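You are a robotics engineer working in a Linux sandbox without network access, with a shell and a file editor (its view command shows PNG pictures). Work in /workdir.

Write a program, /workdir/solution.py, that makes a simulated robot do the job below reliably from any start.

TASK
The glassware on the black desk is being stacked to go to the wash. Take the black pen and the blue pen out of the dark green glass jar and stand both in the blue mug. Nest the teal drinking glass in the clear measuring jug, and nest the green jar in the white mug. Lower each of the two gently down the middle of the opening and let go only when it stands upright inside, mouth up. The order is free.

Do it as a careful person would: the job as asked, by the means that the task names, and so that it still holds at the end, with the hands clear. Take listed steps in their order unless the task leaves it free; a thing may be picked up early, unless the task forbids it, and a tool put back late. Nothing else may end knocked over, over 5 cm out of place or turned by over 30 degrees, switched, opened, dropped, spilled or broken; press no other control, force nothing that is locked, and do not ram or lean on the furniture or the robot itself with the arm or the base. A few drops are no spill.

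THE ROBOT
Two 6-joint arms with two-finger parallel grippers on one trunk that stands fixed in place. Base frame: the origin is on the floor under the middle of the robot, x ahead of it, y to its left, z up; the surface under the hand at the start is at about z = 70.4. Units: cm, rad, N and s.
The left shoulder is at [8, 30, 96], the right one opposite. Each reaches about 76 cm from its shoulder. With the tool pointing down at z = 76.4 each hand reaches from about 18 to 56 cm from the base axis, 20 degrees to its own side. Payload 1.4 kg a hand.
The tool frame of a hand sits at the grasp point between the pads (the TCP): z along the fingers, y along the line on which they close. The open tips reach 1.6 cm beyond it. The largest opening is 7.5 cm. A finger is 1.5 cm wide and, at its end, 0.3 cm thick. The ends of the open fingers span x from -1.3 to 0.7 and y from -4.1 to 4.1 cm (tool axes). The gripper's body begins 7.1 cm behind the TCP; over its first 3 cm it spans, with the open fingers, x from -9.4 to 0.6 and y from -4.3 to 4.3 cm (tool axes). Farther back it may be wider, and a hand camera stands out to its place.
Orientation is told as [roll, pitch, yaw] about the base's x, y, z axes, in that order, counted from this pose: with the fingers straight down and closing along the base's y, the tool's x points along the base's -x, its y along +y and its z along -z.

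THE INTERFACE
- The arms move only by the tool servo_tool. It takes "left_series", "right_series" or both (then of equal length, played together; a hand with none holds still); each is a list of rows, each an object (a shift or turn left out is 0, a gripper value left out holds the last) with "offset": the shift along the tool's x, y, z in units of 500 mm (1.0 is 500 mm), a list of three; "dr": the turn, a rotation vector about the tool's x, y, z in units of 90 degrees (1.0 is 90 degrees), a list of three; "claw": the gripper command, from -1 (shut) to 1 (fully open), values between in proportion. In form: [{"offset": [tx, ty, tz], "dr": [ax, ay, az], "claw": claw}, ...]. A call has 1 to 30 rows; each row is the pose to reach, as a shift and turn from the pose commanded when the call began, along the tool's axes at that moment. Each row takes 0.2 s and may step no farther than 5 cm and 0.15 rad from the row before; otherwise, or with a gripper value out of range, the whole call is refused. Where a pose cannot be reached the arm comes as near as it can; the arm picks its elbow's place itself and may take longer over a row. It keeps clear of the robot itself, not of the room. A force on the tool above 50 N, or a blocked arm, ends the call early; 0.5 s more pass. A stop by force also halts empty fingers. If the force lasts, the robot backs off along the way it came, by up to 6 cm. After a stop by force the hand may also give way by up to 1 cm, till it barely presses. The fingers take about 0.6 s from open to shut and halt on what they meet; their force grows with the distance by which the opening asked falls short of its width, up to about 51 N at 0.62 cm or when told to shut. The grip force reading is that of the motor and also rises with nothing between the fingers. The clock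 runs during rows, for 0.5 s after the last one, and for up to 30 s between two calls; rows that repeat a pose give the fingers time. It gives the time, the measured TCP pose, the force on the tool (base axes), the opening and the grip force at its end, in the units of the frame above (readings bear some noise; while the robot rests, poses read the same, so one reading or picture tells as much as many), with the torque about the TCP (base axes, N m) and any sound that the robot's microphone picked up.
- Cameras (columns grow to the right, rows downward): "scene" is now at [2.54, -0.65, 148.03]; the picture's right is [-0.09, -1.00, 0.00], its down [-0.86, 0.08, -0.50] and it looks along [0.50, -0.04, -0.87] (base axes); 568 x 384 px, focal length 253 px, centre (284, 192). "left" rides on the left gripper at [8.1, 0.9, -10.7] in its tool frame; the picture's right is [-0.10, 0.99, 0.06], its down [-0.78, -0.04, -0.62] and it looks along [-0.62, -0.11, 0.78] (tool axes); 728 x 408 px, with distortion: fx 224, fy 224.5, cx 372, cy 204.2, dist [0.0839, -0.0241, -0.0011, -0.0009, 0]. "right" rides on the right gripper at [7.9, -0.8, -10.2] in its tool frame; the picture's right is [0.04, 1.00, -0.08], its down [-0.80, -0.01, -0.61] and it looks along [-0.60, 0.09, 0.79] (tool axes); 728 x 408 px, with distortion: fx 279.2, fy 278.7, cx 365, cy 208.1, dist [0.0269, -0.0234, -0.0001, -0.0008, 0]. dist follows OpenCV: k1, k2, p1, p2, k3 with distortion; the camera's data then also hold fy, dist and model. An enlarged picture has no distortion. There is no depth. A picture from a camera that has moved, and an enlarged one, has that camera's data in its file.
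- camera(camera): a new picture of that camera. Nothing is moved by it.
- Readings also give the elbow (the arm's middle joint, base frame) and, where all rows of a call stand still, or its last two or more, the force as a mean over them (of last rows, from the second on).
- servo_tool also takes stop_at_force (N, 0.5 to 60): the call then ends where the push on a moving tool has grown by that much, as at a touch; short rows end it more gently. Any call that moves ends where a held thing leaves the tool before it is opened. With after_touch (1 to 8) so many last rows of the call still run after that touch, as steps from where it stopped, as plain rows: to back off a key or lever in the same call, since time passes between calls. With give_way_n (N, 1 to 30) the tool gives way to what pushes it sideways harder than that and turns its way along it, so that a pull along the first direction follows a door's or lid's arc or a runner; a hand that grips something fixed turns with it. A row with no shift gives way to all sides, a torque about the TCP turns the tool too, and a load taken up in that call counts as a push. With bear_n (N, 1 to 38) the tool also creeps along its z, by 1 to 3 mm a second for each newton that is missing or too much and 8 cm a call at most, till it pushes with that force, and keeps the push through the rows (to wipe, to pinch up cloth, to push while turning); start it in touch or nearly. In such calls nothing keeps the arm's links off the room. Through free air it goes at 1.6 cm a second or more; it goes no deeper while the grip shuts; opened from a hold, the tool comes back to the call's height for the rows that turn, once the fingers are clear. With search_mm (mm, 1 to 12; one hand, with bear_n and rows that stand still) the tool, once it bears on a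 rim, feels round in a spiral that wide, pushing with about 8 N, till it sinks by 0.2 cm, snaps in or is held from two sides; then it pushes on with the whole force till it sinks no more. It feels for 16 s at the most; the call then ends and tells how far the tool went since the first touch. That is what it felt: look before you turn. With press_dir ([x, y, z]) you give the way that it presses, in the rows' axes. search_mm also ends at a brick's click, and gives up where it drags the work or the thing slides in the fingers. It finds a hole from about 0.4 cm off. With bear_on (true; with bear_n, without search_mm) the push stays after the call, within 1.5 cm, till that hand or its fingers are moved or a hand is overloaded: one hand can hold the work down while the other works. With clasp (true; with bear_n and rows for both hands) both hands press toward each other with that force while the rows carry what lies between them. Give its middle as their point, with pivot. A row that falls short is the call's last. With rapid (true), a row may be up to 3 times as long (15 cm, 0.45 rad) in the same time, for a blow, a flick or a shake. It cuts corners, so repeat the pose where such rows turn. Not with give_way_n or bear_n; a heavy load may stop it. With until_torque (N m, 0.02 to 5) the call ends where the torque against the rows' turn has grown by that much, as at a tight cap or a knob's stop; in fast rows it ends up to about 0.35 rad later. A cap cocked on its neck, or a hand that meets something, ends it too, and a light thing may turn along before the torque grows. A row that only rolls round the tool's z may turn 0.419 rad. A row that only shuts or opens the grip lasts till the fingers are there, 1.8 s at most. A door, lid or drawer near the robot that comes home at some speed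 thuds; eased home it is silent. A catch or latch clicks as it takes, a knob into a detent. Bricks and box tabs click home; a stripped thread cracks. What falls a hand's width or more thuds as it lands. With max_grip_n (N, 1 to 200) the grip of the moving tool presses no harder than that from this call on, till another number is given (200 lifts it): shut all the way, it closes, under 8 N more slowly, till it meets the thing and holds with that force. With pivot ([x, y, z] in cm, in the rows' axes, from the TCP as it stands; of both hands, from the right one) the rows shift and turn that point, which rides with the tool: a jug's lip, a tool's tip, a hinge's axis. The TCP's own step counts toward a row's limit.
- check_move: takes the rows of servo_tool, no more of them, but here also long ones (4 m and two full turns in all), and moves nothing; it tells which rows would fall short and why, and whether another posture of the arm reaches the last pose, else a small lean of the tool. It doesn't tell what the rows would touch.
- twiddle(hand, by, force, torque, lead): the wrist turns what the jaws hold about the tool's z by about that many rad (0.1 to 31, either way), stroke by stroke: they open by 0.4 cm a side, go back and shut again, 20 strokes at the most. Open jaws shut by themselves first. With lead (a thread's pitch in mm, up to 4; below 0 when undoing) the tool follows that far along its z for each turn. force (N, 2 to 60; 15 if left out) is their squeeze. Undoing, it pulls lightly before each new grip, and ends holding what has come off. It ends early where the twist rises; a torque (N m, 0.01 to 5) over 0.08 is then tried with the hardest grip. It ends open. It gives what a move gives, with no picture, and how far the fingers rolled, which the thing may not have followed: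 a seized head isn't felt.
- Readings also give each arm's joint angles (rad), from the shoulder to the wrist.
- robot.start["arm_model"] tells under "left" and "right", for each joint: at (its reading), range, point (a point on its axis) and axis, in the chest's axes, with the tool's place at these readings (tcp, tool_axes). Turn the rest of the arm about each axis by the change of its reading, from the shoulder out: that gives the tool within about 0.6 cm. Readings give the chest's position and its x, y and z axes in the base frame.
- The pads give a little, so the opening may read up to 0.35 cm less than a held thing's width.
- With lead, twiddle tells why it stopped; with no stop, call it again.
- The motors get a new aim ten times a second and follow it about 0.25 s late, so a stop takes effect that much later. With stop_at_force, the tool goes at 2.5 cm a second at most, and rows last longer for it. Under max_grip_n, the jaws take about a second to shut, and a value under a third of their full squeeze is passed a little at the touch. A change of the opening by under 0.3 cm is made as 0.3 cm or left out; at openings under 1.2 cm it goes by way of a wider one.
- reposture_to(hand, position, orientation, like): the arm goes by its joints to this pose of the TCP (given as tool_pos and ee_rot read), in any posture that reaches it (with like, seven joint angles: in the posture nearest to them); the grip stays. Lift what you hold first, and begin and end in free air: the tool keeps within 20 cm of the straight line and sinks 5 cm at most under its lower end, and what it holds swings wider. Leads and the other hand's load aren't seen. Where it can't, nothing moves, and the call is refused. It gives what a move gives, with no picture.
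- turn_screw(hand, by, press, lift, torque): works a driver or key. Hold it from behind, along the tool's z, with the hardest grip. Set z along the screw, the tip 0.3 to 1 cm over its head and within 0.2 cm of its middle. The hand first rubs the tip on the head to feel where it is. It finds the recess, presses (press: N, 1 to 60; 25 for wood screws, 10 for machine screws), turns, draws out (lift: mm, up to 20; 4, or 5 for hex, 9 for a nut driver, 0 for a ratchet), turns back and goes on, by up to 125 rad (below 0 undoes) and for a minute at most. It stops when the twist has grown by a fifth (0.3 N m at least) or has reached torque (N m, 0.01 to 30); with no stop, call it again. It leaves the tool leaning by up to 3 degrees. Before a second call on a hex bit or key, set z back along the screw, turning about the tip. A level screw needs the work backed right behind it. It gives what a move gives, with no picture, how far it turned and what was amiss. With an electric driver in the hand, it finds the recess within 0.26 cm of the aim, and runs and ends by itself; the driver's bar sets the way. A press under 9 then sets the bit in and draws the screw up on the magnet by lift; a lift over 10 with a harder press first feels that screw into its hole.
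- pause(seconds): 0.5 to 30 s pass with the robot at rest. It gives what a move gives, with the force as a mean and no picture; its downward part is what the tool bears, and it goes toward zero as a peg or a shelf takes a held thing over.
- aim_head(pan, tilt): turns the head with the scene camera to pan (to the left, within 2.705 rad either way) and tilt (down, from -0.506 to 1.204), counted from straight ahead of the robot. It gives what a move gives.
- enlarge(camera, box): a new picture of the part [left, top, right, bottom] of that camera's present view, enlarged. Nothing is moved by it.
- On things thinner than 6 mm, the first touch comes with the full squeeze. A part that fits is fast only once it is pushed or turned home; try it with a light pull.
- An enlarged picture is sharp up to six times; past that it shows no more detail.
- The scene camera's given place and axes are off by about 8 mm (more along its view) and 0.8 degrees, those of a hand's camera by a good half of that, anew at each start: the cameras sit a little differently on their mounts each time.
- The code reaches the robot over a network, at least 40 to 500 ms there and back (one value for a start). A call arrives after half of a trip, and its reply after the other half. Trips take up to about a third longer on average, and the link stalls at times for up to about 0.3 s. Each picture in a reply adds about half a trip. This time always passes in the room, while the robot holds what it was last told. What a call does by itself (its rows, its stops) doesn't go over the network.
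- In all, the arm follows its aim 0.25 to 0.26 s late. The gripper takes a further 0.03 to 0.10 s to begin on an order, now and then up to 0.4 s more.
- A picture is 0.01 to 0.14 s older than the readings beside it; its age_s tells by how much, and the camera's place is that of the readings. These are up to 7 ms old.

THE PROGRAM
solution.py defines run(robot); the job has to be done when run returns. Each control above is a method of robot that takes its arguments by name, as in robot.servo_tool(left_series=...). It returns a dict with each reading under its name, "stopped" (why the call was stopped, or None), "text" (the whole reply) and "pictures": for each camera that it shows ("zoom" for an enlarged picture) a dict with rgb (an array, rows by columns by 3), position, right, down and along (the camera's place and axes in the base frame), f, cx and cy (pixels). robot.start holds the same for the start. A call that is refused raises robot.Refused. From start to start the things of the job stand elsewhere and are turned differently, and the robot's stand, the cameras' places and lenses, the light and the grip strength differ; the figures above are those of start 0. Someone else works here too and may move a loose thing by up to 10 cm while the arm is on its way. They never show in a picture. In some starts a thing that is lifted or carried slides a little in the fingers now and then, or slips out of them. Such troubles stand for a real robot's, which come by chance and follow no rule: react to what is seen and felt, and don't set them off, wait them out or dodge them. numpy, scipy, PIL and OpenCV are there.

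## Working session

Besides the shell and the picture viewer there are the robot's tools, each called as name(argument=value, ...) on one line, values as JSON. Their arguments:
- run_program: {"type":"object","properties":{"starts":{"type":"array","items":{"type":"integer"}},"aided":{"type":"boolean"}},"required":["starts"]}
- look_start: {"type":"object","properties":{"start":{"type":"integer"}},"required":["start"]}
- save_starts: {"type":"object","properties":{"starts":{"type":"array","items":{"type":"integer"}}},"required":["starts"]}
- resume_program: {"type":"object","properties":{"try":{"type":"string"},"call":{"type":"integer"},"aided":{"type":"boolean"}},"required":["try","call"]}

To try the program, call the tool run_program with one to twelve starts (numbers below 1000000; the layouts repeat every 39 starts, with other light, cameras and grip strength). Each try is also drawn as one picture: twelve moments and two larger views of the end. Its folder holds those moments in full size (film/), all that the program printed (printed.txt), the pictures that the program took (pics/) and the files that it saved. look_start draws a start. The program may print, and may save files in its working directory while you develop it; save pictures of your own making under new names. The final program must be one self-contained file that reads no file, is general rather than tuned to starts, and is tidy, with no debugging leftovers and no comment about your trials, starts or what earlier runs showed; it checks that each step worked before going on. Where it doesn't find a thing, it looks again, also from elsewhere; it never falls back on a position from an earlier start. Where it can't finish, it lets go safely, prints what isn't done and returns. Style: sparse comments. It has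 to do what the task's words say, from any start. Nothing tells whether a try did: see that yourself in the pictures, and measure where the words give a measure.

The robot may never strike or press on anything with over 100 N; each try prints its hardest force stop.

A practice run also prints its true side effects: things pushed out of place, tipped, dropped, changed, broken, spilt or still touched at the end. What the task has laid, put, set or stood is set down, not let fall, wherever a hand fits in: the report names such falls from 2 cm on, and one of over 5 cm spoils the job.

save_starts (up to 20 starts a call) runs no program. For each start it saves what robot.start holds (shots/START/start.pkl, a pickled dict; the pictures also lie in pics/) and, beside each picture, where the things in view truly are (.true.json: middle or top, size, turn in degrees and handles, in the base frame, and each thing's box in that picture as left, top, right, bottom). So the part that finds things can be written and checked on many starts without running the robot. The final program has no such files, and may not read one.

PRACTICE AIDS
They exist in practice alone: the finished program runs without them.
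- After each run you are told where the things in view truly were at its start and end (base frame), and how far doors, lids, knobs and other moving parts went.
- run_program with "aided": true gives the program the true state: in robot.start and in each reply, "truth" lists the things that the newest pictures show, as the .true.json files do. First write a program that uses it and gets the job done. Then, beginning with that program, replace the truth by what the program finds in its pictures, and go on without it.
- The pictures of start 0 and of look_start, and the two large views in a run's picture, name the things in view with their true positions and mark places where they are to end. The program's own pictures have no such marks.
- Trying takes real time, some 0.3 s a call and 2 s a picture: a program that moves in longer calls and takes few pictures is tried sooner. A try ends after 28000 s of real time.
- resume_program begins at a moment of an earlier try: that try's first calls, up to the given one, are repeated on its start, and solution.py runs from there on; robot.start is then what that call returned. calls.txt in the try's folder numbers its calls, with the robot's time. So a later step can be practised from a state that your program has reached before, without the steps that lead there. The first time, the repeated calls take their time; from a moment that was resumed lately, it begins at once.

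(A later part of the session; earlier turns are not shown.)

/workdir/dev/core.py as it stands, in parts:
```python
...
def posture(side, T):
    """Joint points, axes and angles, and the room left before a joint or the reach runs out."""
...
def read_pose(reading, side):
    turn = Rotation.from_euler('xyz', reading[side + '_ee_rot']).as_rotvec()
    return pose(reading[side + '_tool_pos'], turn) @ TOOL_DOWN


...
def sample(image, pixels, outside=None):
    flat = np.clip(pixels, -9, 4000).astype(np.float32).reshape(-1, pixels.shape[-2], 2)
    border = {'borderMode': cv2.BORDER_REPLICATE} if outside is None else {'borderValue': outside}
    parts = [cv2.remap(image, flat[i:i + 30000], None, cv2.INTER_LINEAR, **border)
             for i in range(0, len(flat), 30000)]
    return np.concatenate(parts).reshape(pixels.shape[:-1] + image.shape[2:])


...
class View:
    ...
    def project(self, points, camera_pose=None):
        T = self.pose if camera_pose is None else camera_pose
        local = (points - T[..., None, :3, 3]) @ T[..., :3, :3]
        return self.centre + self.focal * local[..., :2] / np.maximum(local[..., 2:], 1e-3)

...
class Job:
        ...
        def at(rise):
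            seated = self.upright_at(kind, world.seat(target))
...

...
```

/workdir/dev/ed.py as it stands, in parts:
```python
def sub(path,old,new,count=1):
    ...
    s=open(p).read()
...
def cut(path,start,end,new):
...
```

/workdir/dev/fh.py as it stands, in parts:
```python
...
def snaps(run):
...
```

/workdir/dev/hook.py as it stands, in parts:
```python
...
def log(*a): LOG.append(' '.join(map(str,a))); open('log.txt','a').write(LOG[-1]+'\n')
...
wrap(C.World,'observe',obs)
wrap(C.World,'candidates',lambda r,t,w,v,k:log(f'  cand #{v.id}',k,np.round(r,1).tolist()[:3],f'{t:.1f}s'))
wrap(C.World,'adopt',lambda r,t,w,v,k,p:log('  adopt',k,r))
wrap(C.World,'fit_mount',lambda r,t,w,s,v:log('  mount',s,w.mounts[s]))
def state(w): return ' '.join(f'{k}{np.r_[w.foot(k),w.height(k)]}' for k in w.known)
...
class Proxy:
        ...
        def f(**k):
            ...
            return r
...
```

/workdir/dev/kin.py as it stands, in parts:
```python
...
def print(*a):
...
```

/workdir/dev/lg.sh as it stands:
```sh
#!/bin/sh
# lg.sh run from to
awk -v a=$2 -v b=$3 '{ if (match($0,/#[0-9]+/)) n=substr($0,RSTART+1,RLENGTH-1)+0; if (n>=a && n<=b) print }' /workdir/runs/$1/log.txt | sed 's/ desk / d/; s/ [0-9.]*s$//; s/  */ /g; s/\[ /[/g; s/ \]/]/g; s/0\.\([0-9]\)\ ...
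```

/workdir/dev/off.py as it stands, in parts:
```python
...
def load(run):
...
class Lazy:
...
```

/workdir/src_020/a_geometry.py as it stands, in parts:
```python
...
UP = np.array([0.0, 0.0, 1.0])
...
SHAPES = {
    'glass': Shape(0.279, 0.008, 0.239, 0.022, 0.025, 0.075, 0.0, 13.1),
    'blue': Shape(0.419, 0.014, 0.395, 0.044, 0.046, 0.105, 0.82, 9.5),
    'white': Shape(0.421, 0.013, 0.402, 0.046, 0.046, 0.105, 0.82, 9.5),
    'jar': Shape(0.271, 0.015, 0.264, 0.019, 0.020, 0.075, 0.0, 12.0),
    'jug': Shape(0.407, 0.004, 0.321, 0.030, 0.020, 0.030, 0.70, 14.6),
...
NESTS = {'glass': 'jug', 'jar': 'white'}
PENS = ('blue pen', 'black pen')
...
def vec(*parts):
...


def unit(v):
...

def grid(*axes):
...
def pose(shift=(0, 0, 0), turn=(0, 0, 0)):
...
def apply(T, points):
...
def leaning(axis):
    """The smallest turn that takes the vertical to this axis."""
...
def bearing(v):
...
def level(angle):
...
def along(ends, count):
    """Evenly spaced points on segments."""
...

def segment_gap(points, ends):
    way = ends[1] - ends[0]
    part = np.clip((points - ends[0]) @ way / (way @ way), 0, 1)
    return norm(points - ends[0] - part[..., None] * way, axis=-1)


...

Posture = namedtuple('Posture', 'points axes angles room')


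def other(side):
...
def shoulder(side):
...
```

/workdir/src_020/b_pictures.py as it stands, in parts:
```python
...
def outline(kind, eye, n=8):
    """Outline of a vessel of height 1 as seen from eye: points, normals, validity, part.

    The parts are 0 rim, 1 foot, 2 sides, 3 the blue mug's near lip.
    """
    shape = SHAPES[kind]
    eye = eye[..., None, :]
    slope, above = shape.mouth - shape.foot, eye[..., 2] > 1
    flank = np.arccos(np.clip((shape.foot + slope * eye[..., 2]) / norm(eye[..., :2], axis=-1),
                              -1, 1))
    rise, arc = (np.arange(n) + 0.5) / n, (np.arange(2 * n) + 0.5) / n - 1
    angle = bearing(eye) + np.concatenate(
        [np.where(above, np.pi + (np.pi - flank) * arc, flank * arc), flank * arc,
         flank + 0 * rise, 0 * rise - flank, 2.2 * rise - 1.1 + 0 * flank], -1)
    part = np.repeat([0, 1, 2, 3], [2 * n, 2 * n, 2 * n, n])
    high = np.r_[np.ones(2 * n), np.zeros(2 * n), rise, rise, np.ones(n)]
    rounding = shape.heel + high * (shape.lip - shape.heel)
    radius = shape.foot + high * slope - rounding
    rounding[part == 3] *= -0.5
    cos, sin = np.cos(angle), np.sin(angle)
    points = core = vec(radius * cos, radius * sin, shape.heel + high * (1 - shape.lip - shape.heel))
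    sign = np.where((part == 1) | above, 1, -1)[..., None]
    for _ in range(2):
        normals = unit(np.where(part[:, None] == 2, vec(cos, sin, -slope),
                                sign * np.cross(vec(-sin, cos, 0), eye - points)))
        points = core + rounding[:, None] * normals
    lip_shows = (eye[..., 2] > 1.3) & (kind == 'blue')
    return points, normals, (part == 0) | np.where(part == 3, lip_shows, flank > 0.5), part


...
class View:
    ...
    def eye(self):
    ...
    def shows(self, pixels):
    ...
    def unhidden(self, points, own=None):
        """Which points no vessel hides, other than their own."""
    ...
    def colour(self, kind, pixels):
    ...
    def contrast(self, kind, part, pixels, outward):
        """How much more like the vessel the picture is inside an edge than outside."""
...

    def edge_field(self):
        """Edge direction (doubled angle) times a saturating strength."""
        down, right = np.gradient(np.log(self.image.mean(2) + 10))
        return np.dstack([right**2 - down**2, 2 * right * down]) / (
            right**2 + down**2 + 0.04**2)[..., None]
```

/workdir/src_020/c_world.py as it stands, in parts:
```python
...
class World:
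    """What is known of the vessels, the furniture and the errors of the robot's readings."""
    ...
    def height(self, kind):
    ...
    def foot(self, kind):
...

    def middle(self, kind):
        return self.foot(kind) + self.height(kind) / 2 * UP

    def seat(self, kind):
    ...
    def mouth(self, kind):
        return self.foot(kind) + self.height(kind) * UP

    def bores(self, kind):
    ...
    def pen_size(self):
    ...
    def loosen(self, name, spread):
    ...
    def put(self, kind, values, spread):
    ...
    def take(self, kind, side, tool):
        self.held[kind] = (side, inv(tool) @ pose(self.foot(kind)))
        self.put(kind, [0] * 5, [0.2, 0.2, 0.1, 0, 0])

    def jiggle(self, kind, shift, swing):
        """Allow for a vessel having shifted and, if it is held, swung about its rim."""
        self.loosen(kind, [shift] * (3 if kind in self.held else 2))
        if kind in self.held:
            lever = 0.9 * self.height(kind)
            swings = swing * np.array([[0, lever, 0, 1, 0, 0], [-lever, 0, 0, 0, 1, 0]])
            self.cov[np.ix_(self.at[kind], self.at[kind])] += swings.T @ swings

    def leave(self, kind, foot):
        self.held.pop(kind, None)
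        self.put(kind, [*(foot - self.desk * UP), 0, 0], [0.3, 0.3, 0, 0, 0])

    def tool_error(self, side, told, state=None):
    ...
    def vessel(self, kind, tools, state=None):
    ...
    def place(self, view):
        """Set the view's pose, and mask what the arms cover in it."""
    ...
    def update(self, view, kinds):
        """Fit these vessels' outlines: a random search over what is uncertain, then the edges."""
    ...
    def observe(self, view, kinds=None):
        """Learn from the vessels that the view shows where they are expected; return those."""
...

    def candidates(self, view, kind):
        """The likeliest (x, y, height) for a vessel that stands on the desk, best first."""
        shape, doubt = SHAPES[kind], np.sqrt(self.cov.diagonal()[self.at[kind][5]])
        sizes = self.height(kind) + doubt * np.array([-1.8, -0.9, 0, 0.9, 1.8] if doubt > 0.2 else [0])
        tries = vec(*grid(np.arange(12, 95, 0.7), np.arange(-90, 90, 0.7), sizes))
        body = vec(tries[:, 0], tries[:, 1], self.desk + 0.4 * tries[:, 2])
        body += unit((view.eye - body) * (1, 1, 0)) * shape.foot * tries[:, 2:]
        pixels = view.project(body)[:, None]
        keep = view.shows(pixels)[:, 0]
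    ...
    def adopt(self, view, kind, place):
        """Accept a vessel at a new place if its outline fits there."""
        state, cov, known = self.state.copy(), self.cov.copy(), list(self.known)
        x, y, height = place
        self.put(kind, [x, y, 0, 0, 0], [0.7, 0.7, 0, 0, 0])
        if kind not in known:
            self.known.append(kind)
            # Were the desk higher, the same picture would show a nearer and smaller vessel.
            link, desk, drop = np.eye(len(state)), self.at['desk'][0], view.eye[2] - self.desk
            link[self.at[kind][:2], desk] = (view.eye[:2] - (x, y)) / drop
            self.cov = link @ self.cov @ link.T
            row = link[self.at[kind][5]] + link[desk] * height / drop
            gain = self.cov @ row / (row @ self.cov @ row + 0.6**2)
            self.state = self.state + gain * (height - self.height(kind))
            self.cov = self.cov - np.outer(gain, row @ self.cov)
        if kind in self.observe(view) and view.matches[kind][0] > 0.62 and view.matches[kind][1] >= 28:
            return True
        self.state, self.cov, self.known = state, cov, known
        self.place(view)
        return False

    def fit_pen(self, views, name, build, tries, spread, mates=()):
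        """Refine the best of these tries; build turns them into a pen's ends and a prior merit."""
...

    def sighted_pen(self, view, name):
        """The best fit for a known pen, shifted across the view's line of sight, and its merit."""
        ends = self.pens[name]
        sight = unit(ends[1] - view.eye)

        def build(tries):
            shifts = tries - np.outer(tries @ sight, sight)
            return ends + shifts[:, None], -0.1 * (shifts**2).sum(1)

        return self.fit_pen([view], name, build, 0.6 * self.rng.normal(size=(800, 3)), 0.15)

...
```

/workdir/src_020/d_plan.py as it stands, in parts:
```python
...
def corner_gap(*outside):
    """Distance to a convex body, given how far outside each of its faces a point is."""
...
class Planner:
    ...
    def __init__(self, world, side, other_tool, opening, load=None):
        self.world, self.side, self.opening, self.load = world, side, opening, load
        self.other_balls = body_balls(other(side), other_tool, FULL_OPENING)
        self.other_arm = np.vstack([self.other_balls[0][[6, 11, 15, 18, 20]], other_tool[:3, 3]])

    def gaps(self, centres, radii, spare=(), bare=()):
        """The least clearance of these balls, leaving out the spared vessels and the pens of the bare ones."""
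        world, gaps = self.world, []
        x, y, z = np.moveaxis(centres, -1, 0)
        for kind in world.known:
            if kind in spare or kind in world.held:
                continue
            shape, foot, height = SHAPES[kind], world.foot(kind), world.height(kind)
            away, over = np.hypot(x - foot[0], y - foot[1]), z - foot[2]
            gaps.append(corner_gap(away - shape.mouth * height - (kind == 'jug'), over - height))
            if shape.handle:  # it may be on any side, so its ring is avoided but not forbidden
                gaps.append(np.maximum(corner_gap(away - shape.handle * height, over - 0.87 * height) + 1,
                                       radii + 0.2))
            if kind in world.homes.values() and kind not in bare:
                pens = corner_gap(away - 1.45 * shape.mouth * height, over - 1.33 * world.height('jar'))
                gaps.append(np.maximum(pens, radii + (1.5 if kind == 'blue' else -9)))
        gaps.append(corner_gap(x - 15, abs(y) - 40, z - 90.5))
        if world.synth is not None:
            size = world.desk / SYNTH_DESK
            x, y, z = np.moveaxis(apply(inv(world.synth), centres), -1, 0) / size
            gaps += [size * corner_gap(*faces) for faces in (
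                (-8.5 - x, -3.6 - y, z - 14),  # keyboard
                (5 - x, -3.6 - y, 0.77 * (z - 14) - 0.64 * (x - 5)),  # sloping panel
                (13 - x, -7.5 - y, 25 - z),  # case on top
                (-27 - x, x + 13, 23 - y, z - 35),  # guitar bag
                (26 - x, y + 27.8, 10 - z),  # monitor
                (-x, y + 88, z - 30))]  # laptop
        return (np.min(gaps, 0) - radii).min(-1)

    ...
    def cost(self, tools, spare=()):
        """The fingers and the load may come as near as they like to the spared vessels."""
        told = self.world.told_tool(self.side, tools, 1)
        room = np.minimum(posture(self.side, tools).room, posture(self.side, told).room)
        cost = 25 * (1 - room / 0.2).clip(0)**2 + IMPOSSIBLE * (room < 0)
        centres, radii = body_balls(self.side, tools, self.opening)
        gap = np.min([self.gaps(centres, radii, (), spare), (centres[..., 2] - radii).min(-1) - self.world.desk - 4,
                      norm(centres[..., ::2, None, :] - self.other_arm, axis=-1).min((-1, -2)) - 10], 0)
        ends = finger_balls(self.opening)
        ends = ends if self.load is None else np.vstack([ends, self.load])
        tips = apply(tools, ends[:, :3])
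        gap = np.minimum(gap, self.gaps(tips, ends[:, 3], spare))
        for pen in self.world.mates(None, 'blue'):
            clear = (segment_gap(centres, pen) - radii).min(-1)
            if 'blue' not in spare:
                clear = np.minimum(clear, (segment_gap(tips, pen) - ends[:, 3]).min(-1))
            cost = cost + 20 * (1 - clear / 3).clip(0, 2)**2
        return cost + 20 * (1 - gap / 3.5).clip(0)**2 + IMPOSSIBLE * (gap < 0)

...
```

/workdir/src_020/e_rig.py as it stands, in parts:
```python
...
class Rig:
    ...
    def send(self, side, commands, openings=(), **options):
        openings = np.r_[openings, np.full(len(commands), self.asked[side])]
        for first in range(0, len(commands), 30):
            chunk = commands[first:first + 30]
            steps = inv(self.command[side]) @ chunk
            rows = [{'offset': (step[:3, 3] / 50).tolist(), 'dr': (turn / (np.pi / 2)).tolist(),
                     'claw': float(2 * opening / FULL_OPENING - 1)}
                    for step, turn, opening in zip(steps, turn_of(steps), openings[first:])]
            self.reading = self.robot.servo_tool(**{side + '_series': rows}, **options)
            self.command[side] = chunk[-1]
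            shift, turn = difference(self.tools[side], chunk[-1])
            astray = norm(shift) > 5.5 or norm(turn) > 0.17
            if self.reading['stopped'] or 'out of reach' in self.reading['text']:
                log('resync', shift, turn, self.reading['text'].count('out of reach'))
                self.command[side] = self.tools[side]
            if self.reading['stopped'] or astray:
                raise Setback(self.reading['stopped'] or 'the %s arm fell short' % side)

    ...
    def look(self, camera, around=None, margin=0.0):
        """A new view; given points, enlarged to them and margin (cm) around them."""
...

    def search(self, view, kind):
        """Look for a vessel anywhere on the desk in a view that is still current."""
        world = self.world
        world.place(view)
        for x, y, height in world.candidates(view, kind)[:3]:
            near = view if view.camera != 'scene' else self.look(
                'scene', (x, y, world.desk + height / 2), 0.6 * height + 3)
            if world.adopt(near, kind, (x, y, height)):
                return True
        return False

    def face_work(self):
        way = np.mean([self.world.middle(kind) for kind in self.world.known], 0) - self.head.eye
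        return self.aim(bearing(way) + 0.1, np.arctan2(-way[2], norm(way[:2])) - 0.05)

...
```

```bash
cd /workdir/dev && python3 - <<'E'
import pickle,numpy as np,core as C
np.set_printoptions(precision=2,suppress=True,linewidth=200)
st,calls=pickle.load(open('/workdir/runs/020_start7/calls.pkl','rb'))
for i in range(88,109):
    n,k,c=calls[i]
    if n=='servo_tool':
        P=C.posture('right',C.read_pose(c,'right')); print(i+1,c['right_tool_pos'],c['right_ee_rot'],c['right_joint angles'],P.room.round(2),P.angles[3].round(2),c['right_grip_width'])
    else:
        print([ (t['centre'],t['tilt']) for t in c.get('truth',[]) if t['name']=='drinking glass']) if k['camera']=='scene' else 0
E
sh lg.sh 020_start7 30 108 | grep -e plan -e held
```

```text
[([42.7, -12.0, 92.0], 1)]
92 [43.27, -15.85, 97.04] [0.017, -0.375, 0.241] [0.361, 0.304, 0.0, 1.513, 0.949, 1.597, 0.112] 0.57 1.19 0.43
93 [43.49, -15.82, 96.06] [0.019, -0.382, 0.239] [0.36, 0.307, 0.0, 1.552, 0.902, 1.597, 0.112] 0.62 1.14 0.43
94 [43.31, -15.9, 94.45] [0.021, -0.372, 0.244] [0.358, 0.314, 0.0, 1.604, 0.853, 1.592, 0.106] 0.67 1.09 0.38
95 [43.44, -15.9, 93.46] [0.028, -0.377, 0.239] [0.354, 0.318, 0.0, 1.639, 0.806, 1.585, 0.106] 0.71 1.05 0.38
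96 [43.45, -15.89, 92.2] [0.03, -0.379, 0.236] [0.354, 0.325, 0.0, 1.681, 0.756, 1.587, 0.11] 0.76 1.0 0.38
[([42.5, -12.0, 85.6], 2)]
100 [43.5, -15.9, 91.78] [0.029, -0.388, 0.236] [0.354, 0.323, 0.0, 1.702, 0.73, 1.587, 0.108] 0.79 0.97 0.38
101 [43.37, -15.9, 91.42] [0.029, -0.391, 0.235] [0.354, 0.319, 0.0, 1.723, 0.709, 1.587, 0.11] 0.81 0.95 0.38
102 [43.59, -15.84, 91.27] [0.033, -0.41, 0.235] [0.354, 0.311, 0.0, 1.742, 0.677, 1.587, 0.11] 0.84 0.92 0.38
[([42.8, -11.9, 84.7], 0)]
106 [43.55, -15.81, 91.23] [0.03, -0.407, 0.237] [0.356, 0.312, 0.0, 1.742, 0.679, 1.588, 0.11] 0.84 0.92 1.37
107 [44.56, -15.35, 94.28] [0.033, -0.426, 0.237] [0.358, 0.318, 0.0, 1.618, 0.78, 1.588, 0.11] 0.74 1.02 1.37
108 [44.43, -15.56, 98.76] [0.035, -0.428, 0.234] [0.353, 0.302, 0.0, 1.461, 0.951, 1.587, 0.108] 0.57 1.19 1.37
109 [27.01, -30.19, 106.42] [0.056, -0.56, 0.607] [-0.22, -0.398, 0.0, 1.827, 1.353, 1.127, -0.763] 0.17 1.59 1.37
 . #39 plan glass left 144.0 1.05 -1 1.25 1.13
 . #39 plan glass right 2.7 0.45 -1 2.4 0.0
 . #59 held glass [3.4 -12.41 2.82] [0.93 0.9 -0.] [-0.48 0.27 -0.02 0.02 0.01 13.48] 0.49
 . #67 held glass [-0.26 -0.34 16.38] [-0.03 -0.74 0.] [-0.11 0.36 -0.36 0.03 -0.02 13.48] 0.45
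 . #71 held glass [-0.2 -0.35 16.36] [0.02 -0.77 0.] [-0.09 0.37 -0.39 0.03 -0.02 13.49] 0.43
 . #78 held glass [0.05 0.07 15.44] [-0.07 -0.07 0.] [-0.07 0.38 -0.39 0.03 -0.02 13.49] 0.43
 . #84 held glass [-0. -0.01 12.84] [-0.31 0.22 0.] [-0.07 0.37 -0.42 0.03 -0.02 13.48] 0.43
 . #91 held glass [-0.11 -0.02 7.12] [-0.32 0.06 0.] [-0.02 0.31 -0.42 0.02 -0.02 13.48] 0.43
 . #99 held glass [-0.38 -0.07 0.72] [-0.37 1.45 0.] [-0.44 0.19 -0.7 0.01 0.01 13.48] 0.38
 . #105 held glass [0.12 0.11 -0.21] [0.2 -0.06 0.] [-0.46 0.19 -0.78 0.01 0.01 13.48] 0.38
```

```bash
cd /workdir/dev && python3 - <<'E'
from ed import *
sub('e_rig.py','''            astray = norm(shift) > 5.5 or norm(turn) > 0.17
            if self.reading['stopped'] or 'out of reach' in self.reading['text']:
''','''            lag = max(norm(shift), 32 * norm(turn))
            if self.reading['stopped'] or (lag > 2.2 and 'out of reach' in self.reading['text']):
''')
sub('e_rig.py',"or astray:","or lag > 5.5:")
sub('d_plan.py',"corner_gap(x - 15, abs(y) - 40, z - 90.5)","corner_gap(x - 16.5, abs(y) - 42.5, z - 90.5)")
sub('d_plan.py','''        gap = np.min([self.gaps(centres, radii, (), spare), (centres[..., 2] - radii).min(-1) - self.world.desk - 4,
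''','''        gap = np.min([self.gaps(centres, radii, (), spare), (centres[..., 2] - radii).min(-1) - self.floor,
                      norm(centres[..., CAMERA_BALL, :] - shoulder(self.side), axis=-1) - 9.3,
''')
sub('d_plan.py','''        self.other_balls =''','''        self.floor = world.desk + (1 if any(map(world.fallen, (*NESTS, *PENS))) else 4)
        self.other_balls =''')
sub('d_plan.py',"[[6, 11, 15, 18, 20]]","[[6, CAMERA_BALL, 15, 18, 20]]")
sub('a_geometry.py',"Posture = namedtuple('Posture', 'points axes angles room')\n","Posture = namedtuple('Posture', 'points axes angles room')\nCAMERA_BALL = 11\n")
sub('d_plan.py','''            away, over =''','''            if world.fallen(kind):
                gaps.append(segment_gap(centres, along(world.ends(kind), 5)[::4]) - shape.mouth * height)
                continue
            away, over =''')
sub('c_world.py','''    def middle(self, kind):
        return self.foot(kind) + self.height(kind) / 2 * UP
''','''    def middle(self, kind):
        return (self.foot(kind) + self.mouth(kind)) / 2
''')
sub('c_world.py','''        return self.foot(kind) + self.height(kind) * UP
''','''        return self.foot(kind) + self.height(kind) * pose(turn=vec(*self.state[self.at[kind][3:5]], 0))[:3, 2]

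    def ends(self, thing):
        return self.pens[thing] if thing in PENS else np.array([self.foot(thing), self.mouth(thing)])

    def fallen(self, thing):
        return self.homes[thing] == 'desk' if thing in PENS else norm(self.state[self.at[thing][3:5]]) > 1
''')
sub('c_world.py','''    def sighted_pen(self''','''    def lying_pen(self, views, name, middle, span):
        """The best fit for a pen that lies on the desk within span of middle, and its merit."""
        length, radius = self.pen_size()

        def build(tries):
            centres = vec(middle[0] + tries[:, 0], middle[1] + tries[:, 1], self.desk + radius)
            return centres[:, None] + length * level(tries[:, 2:]) * np.c_[[-0.5, 0.5]], 0

        tries = self.rng.uniform(-1, 1, (int(4000 + 250 * span**2), 3)) * (span, span, np.pi)
        return self.fit_pen(views, name, build, tries, (0.6, 0.6, 0.04))

    def sighted_pen(self''')
E
sh ../build.sh; cat > lp.py <<'E'
from off import *
import time
C.log=lambda *a:None
run='022_start23'
start,calls=pickle.load(open(f'/workdir/runs/{run}/calls.pkl','rb')); V=Lazy(calls)
S=pickle.load(open(f'/workdir/runs/{run}/snaps.pkl','rb'))
def world(i):
    w=C.World(); w.__dict__.update([s for s in S if s[0]<i][-1][1]); w.known=[k for k in w.known if k not in w.held and k!='glass']; w.held={}; return w
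ids=[i+1 for i,c in enumerate(calls) if c[0]=='enlarge']; print(ids[22:])
for first,place in((78,(53.7,8.8)),(118,(50.5,11.6)),(158,(50,5))):
    k=[i for i in ids if i>first][:5]; w=world(first); vs=[V[i] for i in k]
    for v in vs: w.observe(v)
    for name in C.PENS:
      for use in (vs[:3],vs[:1]+vs[3:]):
        t=time.time(); R=[w.lying_pen(use,name,np.array(place)+(dx,dy),8) for dx in(-15,0,15) for dy in(-30,-15,0,15)]
        R.sort(key=lambda r:-r[1]); print(first,name,' | '.join('%.2f %s %.0f'%(m,e.mean(0)[:2].round(1),np.degrees(C.bearing(e[1]-e[0]))) for e,m in R[:5]),'%.0fs'%(time.time()-t))
E
python3 lp.py
```

```text
[45, 49, 50, 51, 53, 55, 58, 59, 60, 74, 75, 76, 83, 84, 85, 87, 89, 92, 93, 94, 96, 98, 101, 102, 103, 114, 115, 116, 123, 124, 125, 127, 129, 131, 132, 133, 134, 135, 136, 139, 140, 141, 150, 151, 152, 153, 154, 155, 163, 164, 165, 167, 169]
78 blue pen 0.65 [ 56.7 -24.2] -86 | 0.39 [ 29.7 -27. ] 3 | 0.23 [65.   5.8] 156 | 0.19 [55.8  6.9] 22 | 0.17 [44.5 15.8] 9 6s
78 blue pen 0.55 [ 56.9 -24.5] -85 | 0.34 [ 68.5 -12. ] 7 | 0.34 [62.7  7.4] 16 | 0.34 [ 47.5 -27.4] -107 | 0.31 [61.6  7.1] 14 7s
78 black pen 0.62 [ 56.3 -20.3] -85 | 0.46 [ 30.5 -27. ] -177 | 0.41 [ 55.9 -14.7] -84 | 0.41 [40.6 30.8] -172 | 0.37 [60.7  5.8] 178 7s
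78 black pen 0.71 [41.7 30.9] -172 | 0.60 [ 63.6 -12.6] -173 | 0.55 [ 61.9 -12.8] 7 | 0.53 [ 61.2 -12.9] 7 | 0.51 [ 59.5 -13.1] 7 7s
118 blue pen 0.36 [ 26.1 -25.4] -173 | 0.33 [ 56.5 -21.6] -84 | 0.31 [ 56.7 -22.7] -83 | 0.30 [47.9  7.2] -156 | 0.24 [31.  33.4] -85 7s
118 blue pen 0.52 [47.7  6.7] -159 | 0.47 [ 57.3 -22.7] -82 | 0.46 [27.2 23.2] -136 | 0.45 [ 57.5 -24.1] -83 | 0.33 [36.7  2.1] 25 7s
118 black pen 0.54 [ 56.4 -21.4] 96 | 0.40 [59.4  5.6] -1 | 0.40 [59.4  5.6] -1 | 0.36 [ 26.1 -25.4] -174 | 0.35 [ 55.7 -13.5] -84 6s
118 black pen 0.69 [41.4 30.8] -172 | 0.68 [41.5 30.8] -173 | 0.58 [ 63.4 -12.6] -173 | 0.50 [ 59.4 -13.1] 7 | 0.49 [ 67.2 -12.1] -172 6s
158 blue pen 0.45 [ 57.4 -23.9] -83 | 0.45 [ 57.4 -24.3] -83 | 0.33 [47.4  7.1] -153 | 0.30 [ 29.9 -26.4] 10 | 0.23 [36.5  2.4] 21 6s
158 blue pen 0.59 [ 56.3 -21.8] -83 | 0.55 [ 56.5 -24. ] -81 | 0.49 [36.6  1.9] 25 | 0.40 [47.8  7.1] -156 | 0.34 [70.6 27.9] 21 6s
158 black pen 0.51 [ 25.6 -27. ] -173 | 0.45 [ 56.9 -20. ] -83 | 0.45 [ 57.3 -23.1] -83 | 0.42 [ 63.3 -12.6] -173 | 0.38 [ 55.4 -16.6] -82 6s
158 black pen 0.59 [ 56.1 -21.2] -83 | 0.52 [ 56.9 -26.2] -80 | 0.47 [26.7 22.6] -137 | 0.42 [ 55.4 -16.4] -84 | 0.39 [27.8  7.8] -178 6s
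```

```bash
cd /workdir/dev && cat > lp2.py <<'E'
exec(open('lp.py').read().split('ids=')[0])
w=world(118); a,b=V[83],V[123]
for v in(a,b): w.observe(v)
X,Y=np.meshgrid(np.arange(80,25,-.12),np.arange(32,-30,-.12),indexing='ij'); P=C.vec(X,Y,w.desk+.5)
A,B=[C.sample(v.image,v.project(P)) for v in(a,b)]
D=np.log(B+20)-np.log(A+20); D-=cv2.GaussianBlur(D,(0,0),12)
im=np.hstack([np.clip(B*2.5,0,255),np.clip(128+400*D,0,255)])[...,::-1].astype(np.uint8); cv2.imwrite('/workdir/v/m.png',im)
E
python3 lp2.py
```

```text
(no output)
```

View /workdir/v/m.png

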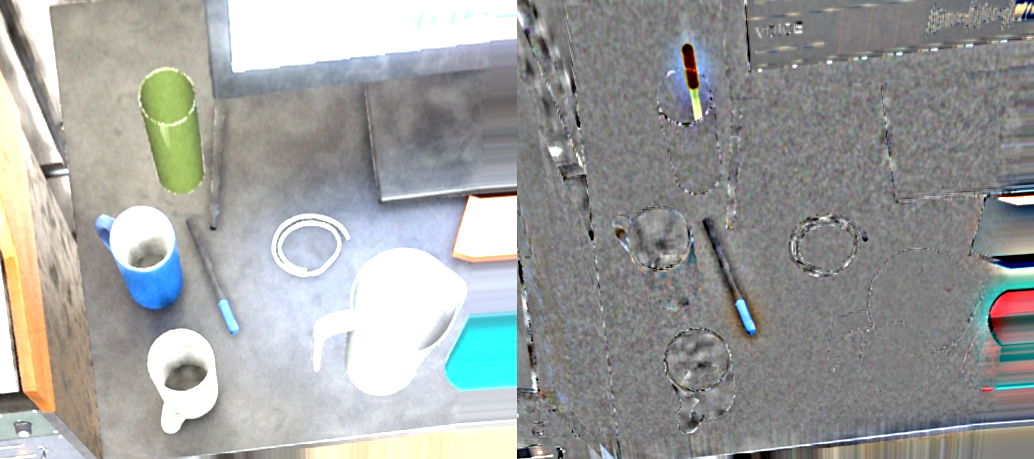

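```bash
cd /workdir/dev && python3 - <<'E'
from ed import *
# pictures
sub('b_pictures.py','''    slope, above = shape.mouth - shape.foot, eye[..., 2] > 1
''','''    slope, above, below = shape.mouth - shape.foot, eye[..., 2] > 1, eye[..., 2] < 0
''')
sub('b_pictures.py','''    angle = bearing(eye) + np.concatenate(
        [np.where(above, np.pi + (np.pi - flank) * arc, flank * arc), flank * arc,
''','''    near, far = flank * arc, np.pi + (np.pi - flank) * arc
    angle = bearing(eye) + np.concatenate(
        [np.where(above, far, near), np.where(below, far, near),
''')
sub('b_pictures.py',"sign = np.where((part == 1) | above, 1, -1)[..., None]","sign = np.where(np.where(part == 1, ~below, above), 1, -1)[..., None]")
sub('b_pictures.py','''    def edge_field(self):''','''    def changes(self, earlier):
        """From 0 to 1, how much the fine detail differs from an earlier view from the same place."""
        pixels = vec(*np.indices(self.covered.shape)[::-1])
        pixels = earlier.centre + (pixels - self.centre) * earlier.focal / self.focal
        change = np.log((self.image + 20) / (sample(earlier.image, pixels) + 20))
        change = norm(cv2.GaussianBlur(change, (0, 0), 1) - cv2.GaussianBlur(change, (0, 0), 5), axis=-1)
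        change = cv2.GaussianBlur(change, (0, 0), 1.5)
        return (change / np.median(change) / 2 - 1).clip(0, 1) * earlier.shows(pixels) * (1 - self.covered)

    def edge_field(self):''')
# geometry
sub('a_geometry.py','''def segment_gap(''','''def axis_frame(ends):
    """The frame of a thing with z from its foot to its top; if it lies flat, x points down."""
    axis = unit(ends[..., 1, :] - ends[..., 0, :])
    return pose(ends[..., 0, :], vec(0, 0, bearing(axis))) @ pose(turn=vec(0, np.arccos(axis[..., 2]), 0))


def segment_gap(''')
# world
cut('c_world.py','''    def lying_pen(''','''    def sighted_pen(''','''    def lying_pen(self, views, name, earlier):
        """The best fit for a pen that lies where the head's earlier view had none, and its merit."""
        (length, radius), head = self.pen_size(), views[0]
        changes = head.changes(earlier)

        def new(points):
            return sample(changes, head.project(points), 0) * head.unhidden(points) * earlier.unhidden(points)

        def build(tries):
            middles = vec(tries[:, :1], tries[:, 1:2], self.desk + radius)
            ends = middles + length * level(tries[:, 2:]) * np.c_[[-0.5, 0.5]]
            return ends, new(along(ends, 16)).mean(1)

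        spots = vec(*grid(np.arange(15, 95, 0.4), np.arange(-70, 70, 0.4)), self.desk + radius)
        odds = new(spots[:, None])[:, 0].astype(float) + 1e-4
        tries = self.rng.choice(spots, 20000, p=odds / odds.sum())
        tries[:, 2] = self.rng.uniform(0, 2 * np.pi, len(tries))
        return self.fit_pen(views, name, build, tries, (0.6, 0.6, 0.04))

''')
sub('c_world.py',"inv(tool) @ pose(self.foot(kind)))","inv(tool) @ self.vessel(kind, None))")
sub('c_world.py','''    def leave(self, kind, foot):
        self.held.pop(kind, None)
        self.put(kind, [*(foot - self.desk * UP), 0, 0], [0.3, 0.3, 0, 0, 0])
''','''    def leave(self, kind, foot, axis=UP, doubt=0.3):
        self.held.pop(kind, None)
        self.put(kind, [*(foot - self.desk * UP), *leaning(axis)[:2]],
                 [doubt, doubt, *np.multiply(axis[2] < 0.5, (0.15, 0.1, 0.1))])
''')
sub('c_world.py','''        self.loosen(kind, [shift] * (3 if kind in self.held else 2))
''','''        self.loosen(kind, [shift, shift, shift * (kind in self.held)] + [swing * self.fallen(kind)] * 2)
''')
cut('c_world.py','''    def candidates(''','''        if kind not in known:''','''    def candidates(self, view, kind, lying=False):
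        """The likeliest foot, axis and height for a vessel that stands or lies on the desk, best first."""
        shape, doubt = SHAPES[kind], np.sqrt(self.cov.diagonal()[self.at[kind][5]])
        sizes = self.height(kind) + doubt * np.array([-1.8, -0.9, 0, 0.9, 1.8] if doubt > 0.2 else [0])
        tries = vec(*grid(np.arange(12, 95, 0.7), np.arange(-90, 90, 0.7), sizes), 0)
        body = vec(tries[:, 0], tries[:, 1], self.desk + 0.4 * tries[:, 2])
        body += unit((view.eye - body) * (1, 1, 0)) * (0.1 if lying else shape.foot) * tries[:, [2]]
        pixels = view.project(body)[:, None]
        keep = view.shows(pixels)[:, 0]
        if kind in ('white', 'jug'):
            keep &= sample(view.image, pixels)[:, 0].min(1) > (70 if kind == 'white' else 30)
        else:
            keep &= view.colour(kind, pixels)[:, 0] > 0.4
        for neighbour in self.known:
            if neighbour != kind and neighbour not in self.held:
                apart = norm(tries[:, :2] - self.middle(neighbour)[:2], axis=1)
                keep &= (apart > 6) & (apart < 70)
        headings = vec(0, 0, 0, np.arange(24 if lying else 1) * np.pi / 12)
        tries, found = (tries[keep, None] + headings).reshape(-1, 4), []
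        if not len(tries):
            return found

        def frames(places):
            x, y, heights, ways = places.T
            axes = unit(level(ways) + (shape.mouth - shape.foot) * UP) if lying else UP + 0 * level(ways)
            return pose(vec(x, y, self.desk) + lying * heights[:, None] * (shape.foot * UP - level(ways) / 2),
                        leaning(axes))

        def merits(places, width):
            poses, heights = frames(places), places[:, [2]]
            local, normals, seen, part = outline(kind, apply(inv(poses), [view.eye])[:, 0] / heights, 4)
            points = apply(poses, heights[:, None] * local)
            spots = view.project(points)
            blur = np.maximum(width * view.focal / norm(poses[:, :3, 3] - view.eye, axis=1), 1.5)
            outward = unit((normals @ poses[:, :3, :3].swapaxes(1, 2) @ view.pose[:3, :3])[..., :2])
            shown = seen & view.shows(spots) & view.unhidden(points, kind)
            return ((view.contrast(kind, part, spots, outward * blur[:, None, None]) * shown).sum(1)
                    / np.maximum(shown.sum(1), 20))

        merit = np.concatenate([merits(tries[i:i + 8000], 0.7) for i in range(0, len(tries), 8000)])
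        while len(found) < 6 and merit.max() > 0.35:
            best = tries[merit.argmax()]
            merit[norm(tries[:, :2] - best[:2], axis=1) < 4] = 0
            near = best + self.rng.normal(size=(900, 4)) * (0.4, 0.4, 0.4 * doubt, 0.1)
            fine = merits(near, 0.3)
            frame = frames(near)[fine.argmax()]
            found.append((fine.max(), frame[:3, 3], frame[:3, 2], near[fine.argmax(), 2]))
        return [place for value, *place in sorted(found, key=lambda place: -place[0]) if value > 0.45]

    def adopt(self, view, kind, foot, axis, height):
        """Accept a vessel at a new place if its outline fits there."""
        state, cov, known = self.state.copy(), self.cov.copy(), list(self.known)
        self.leave(kind, foot, axis, 0.7)
''')
sub('c_world.py',"(view.eye[:2] - (x, y)) / drop","(view.eye - foot)[:2] / drop")
# rig
cut('e_rig.py','''    def search(self''','''    def face_work(''','''    def search(self, view, kind, lying=False):
        """Look for a vessel anywhere on the desk in a view that is still current."""
        world = self.world
        world.place(view)
        for foot, axis, height in world.candidates(view, kind, lying)[:3]:
            near = view if view.camera != 'scene' else self.look('scene', foot + height / 2 * axis, 0.6 * height + 3)
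            if world.adopt(near, kind, foot, axis, height):
                return True
        return False

''')
sub('/workdir/dev/hook.py',"lambda r,t,w,v,k:log(f'  cand #{v.id}',k,np.round(r,1).tolist()[:3]","lambda r,t,w,v,k,l=0:log(f'  cand #{v.id}',k,[np.r_[f[:2],h,l*C.bearing(a)].round(1).tolist() for f,a,h in r[:3]]")
sub('/workdir/dev/hook.py',"lambda r,t,w,v,k,p:log","lambda r,t,w,v,k,*p:log")
E
grep -n "def refind" -A 36 ../src/e_rig.py
```

```text
283:    def refind(self, kind):
284-        """Search for a vessel that is no longer where it was."""
285-        world = self.world
286-        for swing in (None, 0.1, 0.8, -0.5):
287-            if swing is not None:
288-                self.watch(world.foot(kind), swing)
289-            for camera in ('scene', *SIDES):
290-                if self.search(self.look(camera), kind) and not self.inspect([kind])[1]:
291-                    return
292-        raise Setback('lost sight of the ' + NAMES[kind])
293-
294-    def locate(self, kind):
295-        """Close views of a standing vessel, wherever it is now."""
296-        views, missing = self.inspect([kind])
297-        if missing:
298-            self.refind(kind)
299-            views = self.inspect([kind])[0]
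300-        return views
301-
302-    def circle(self, kind):
303-        """Views of a vessel's mouth from all cameras, with two close ones from either side."""
304-        world = self.world
305-        self.watch(world.mouth(kind))
306-        views, mouth = self.locate(kind), world.mouth(kind)
307-        side = min(SIDES, key=lambda s: norm(mouth - shoulder(s)))
308-        for turn in (-0.5, 0.5):
309-            self.peer(side, mouth, mouth - 17 * level(bearing(mouth - shoulder(side)) + turn) + 13 * UP, 0, 0)
310-            views.append(self.look(side, [world.foot(kind), mouth + 6 * UP], 6))
311-            world.confirm(views[-1:], [kind], 0.05)
312-        return views
313-
314-
```

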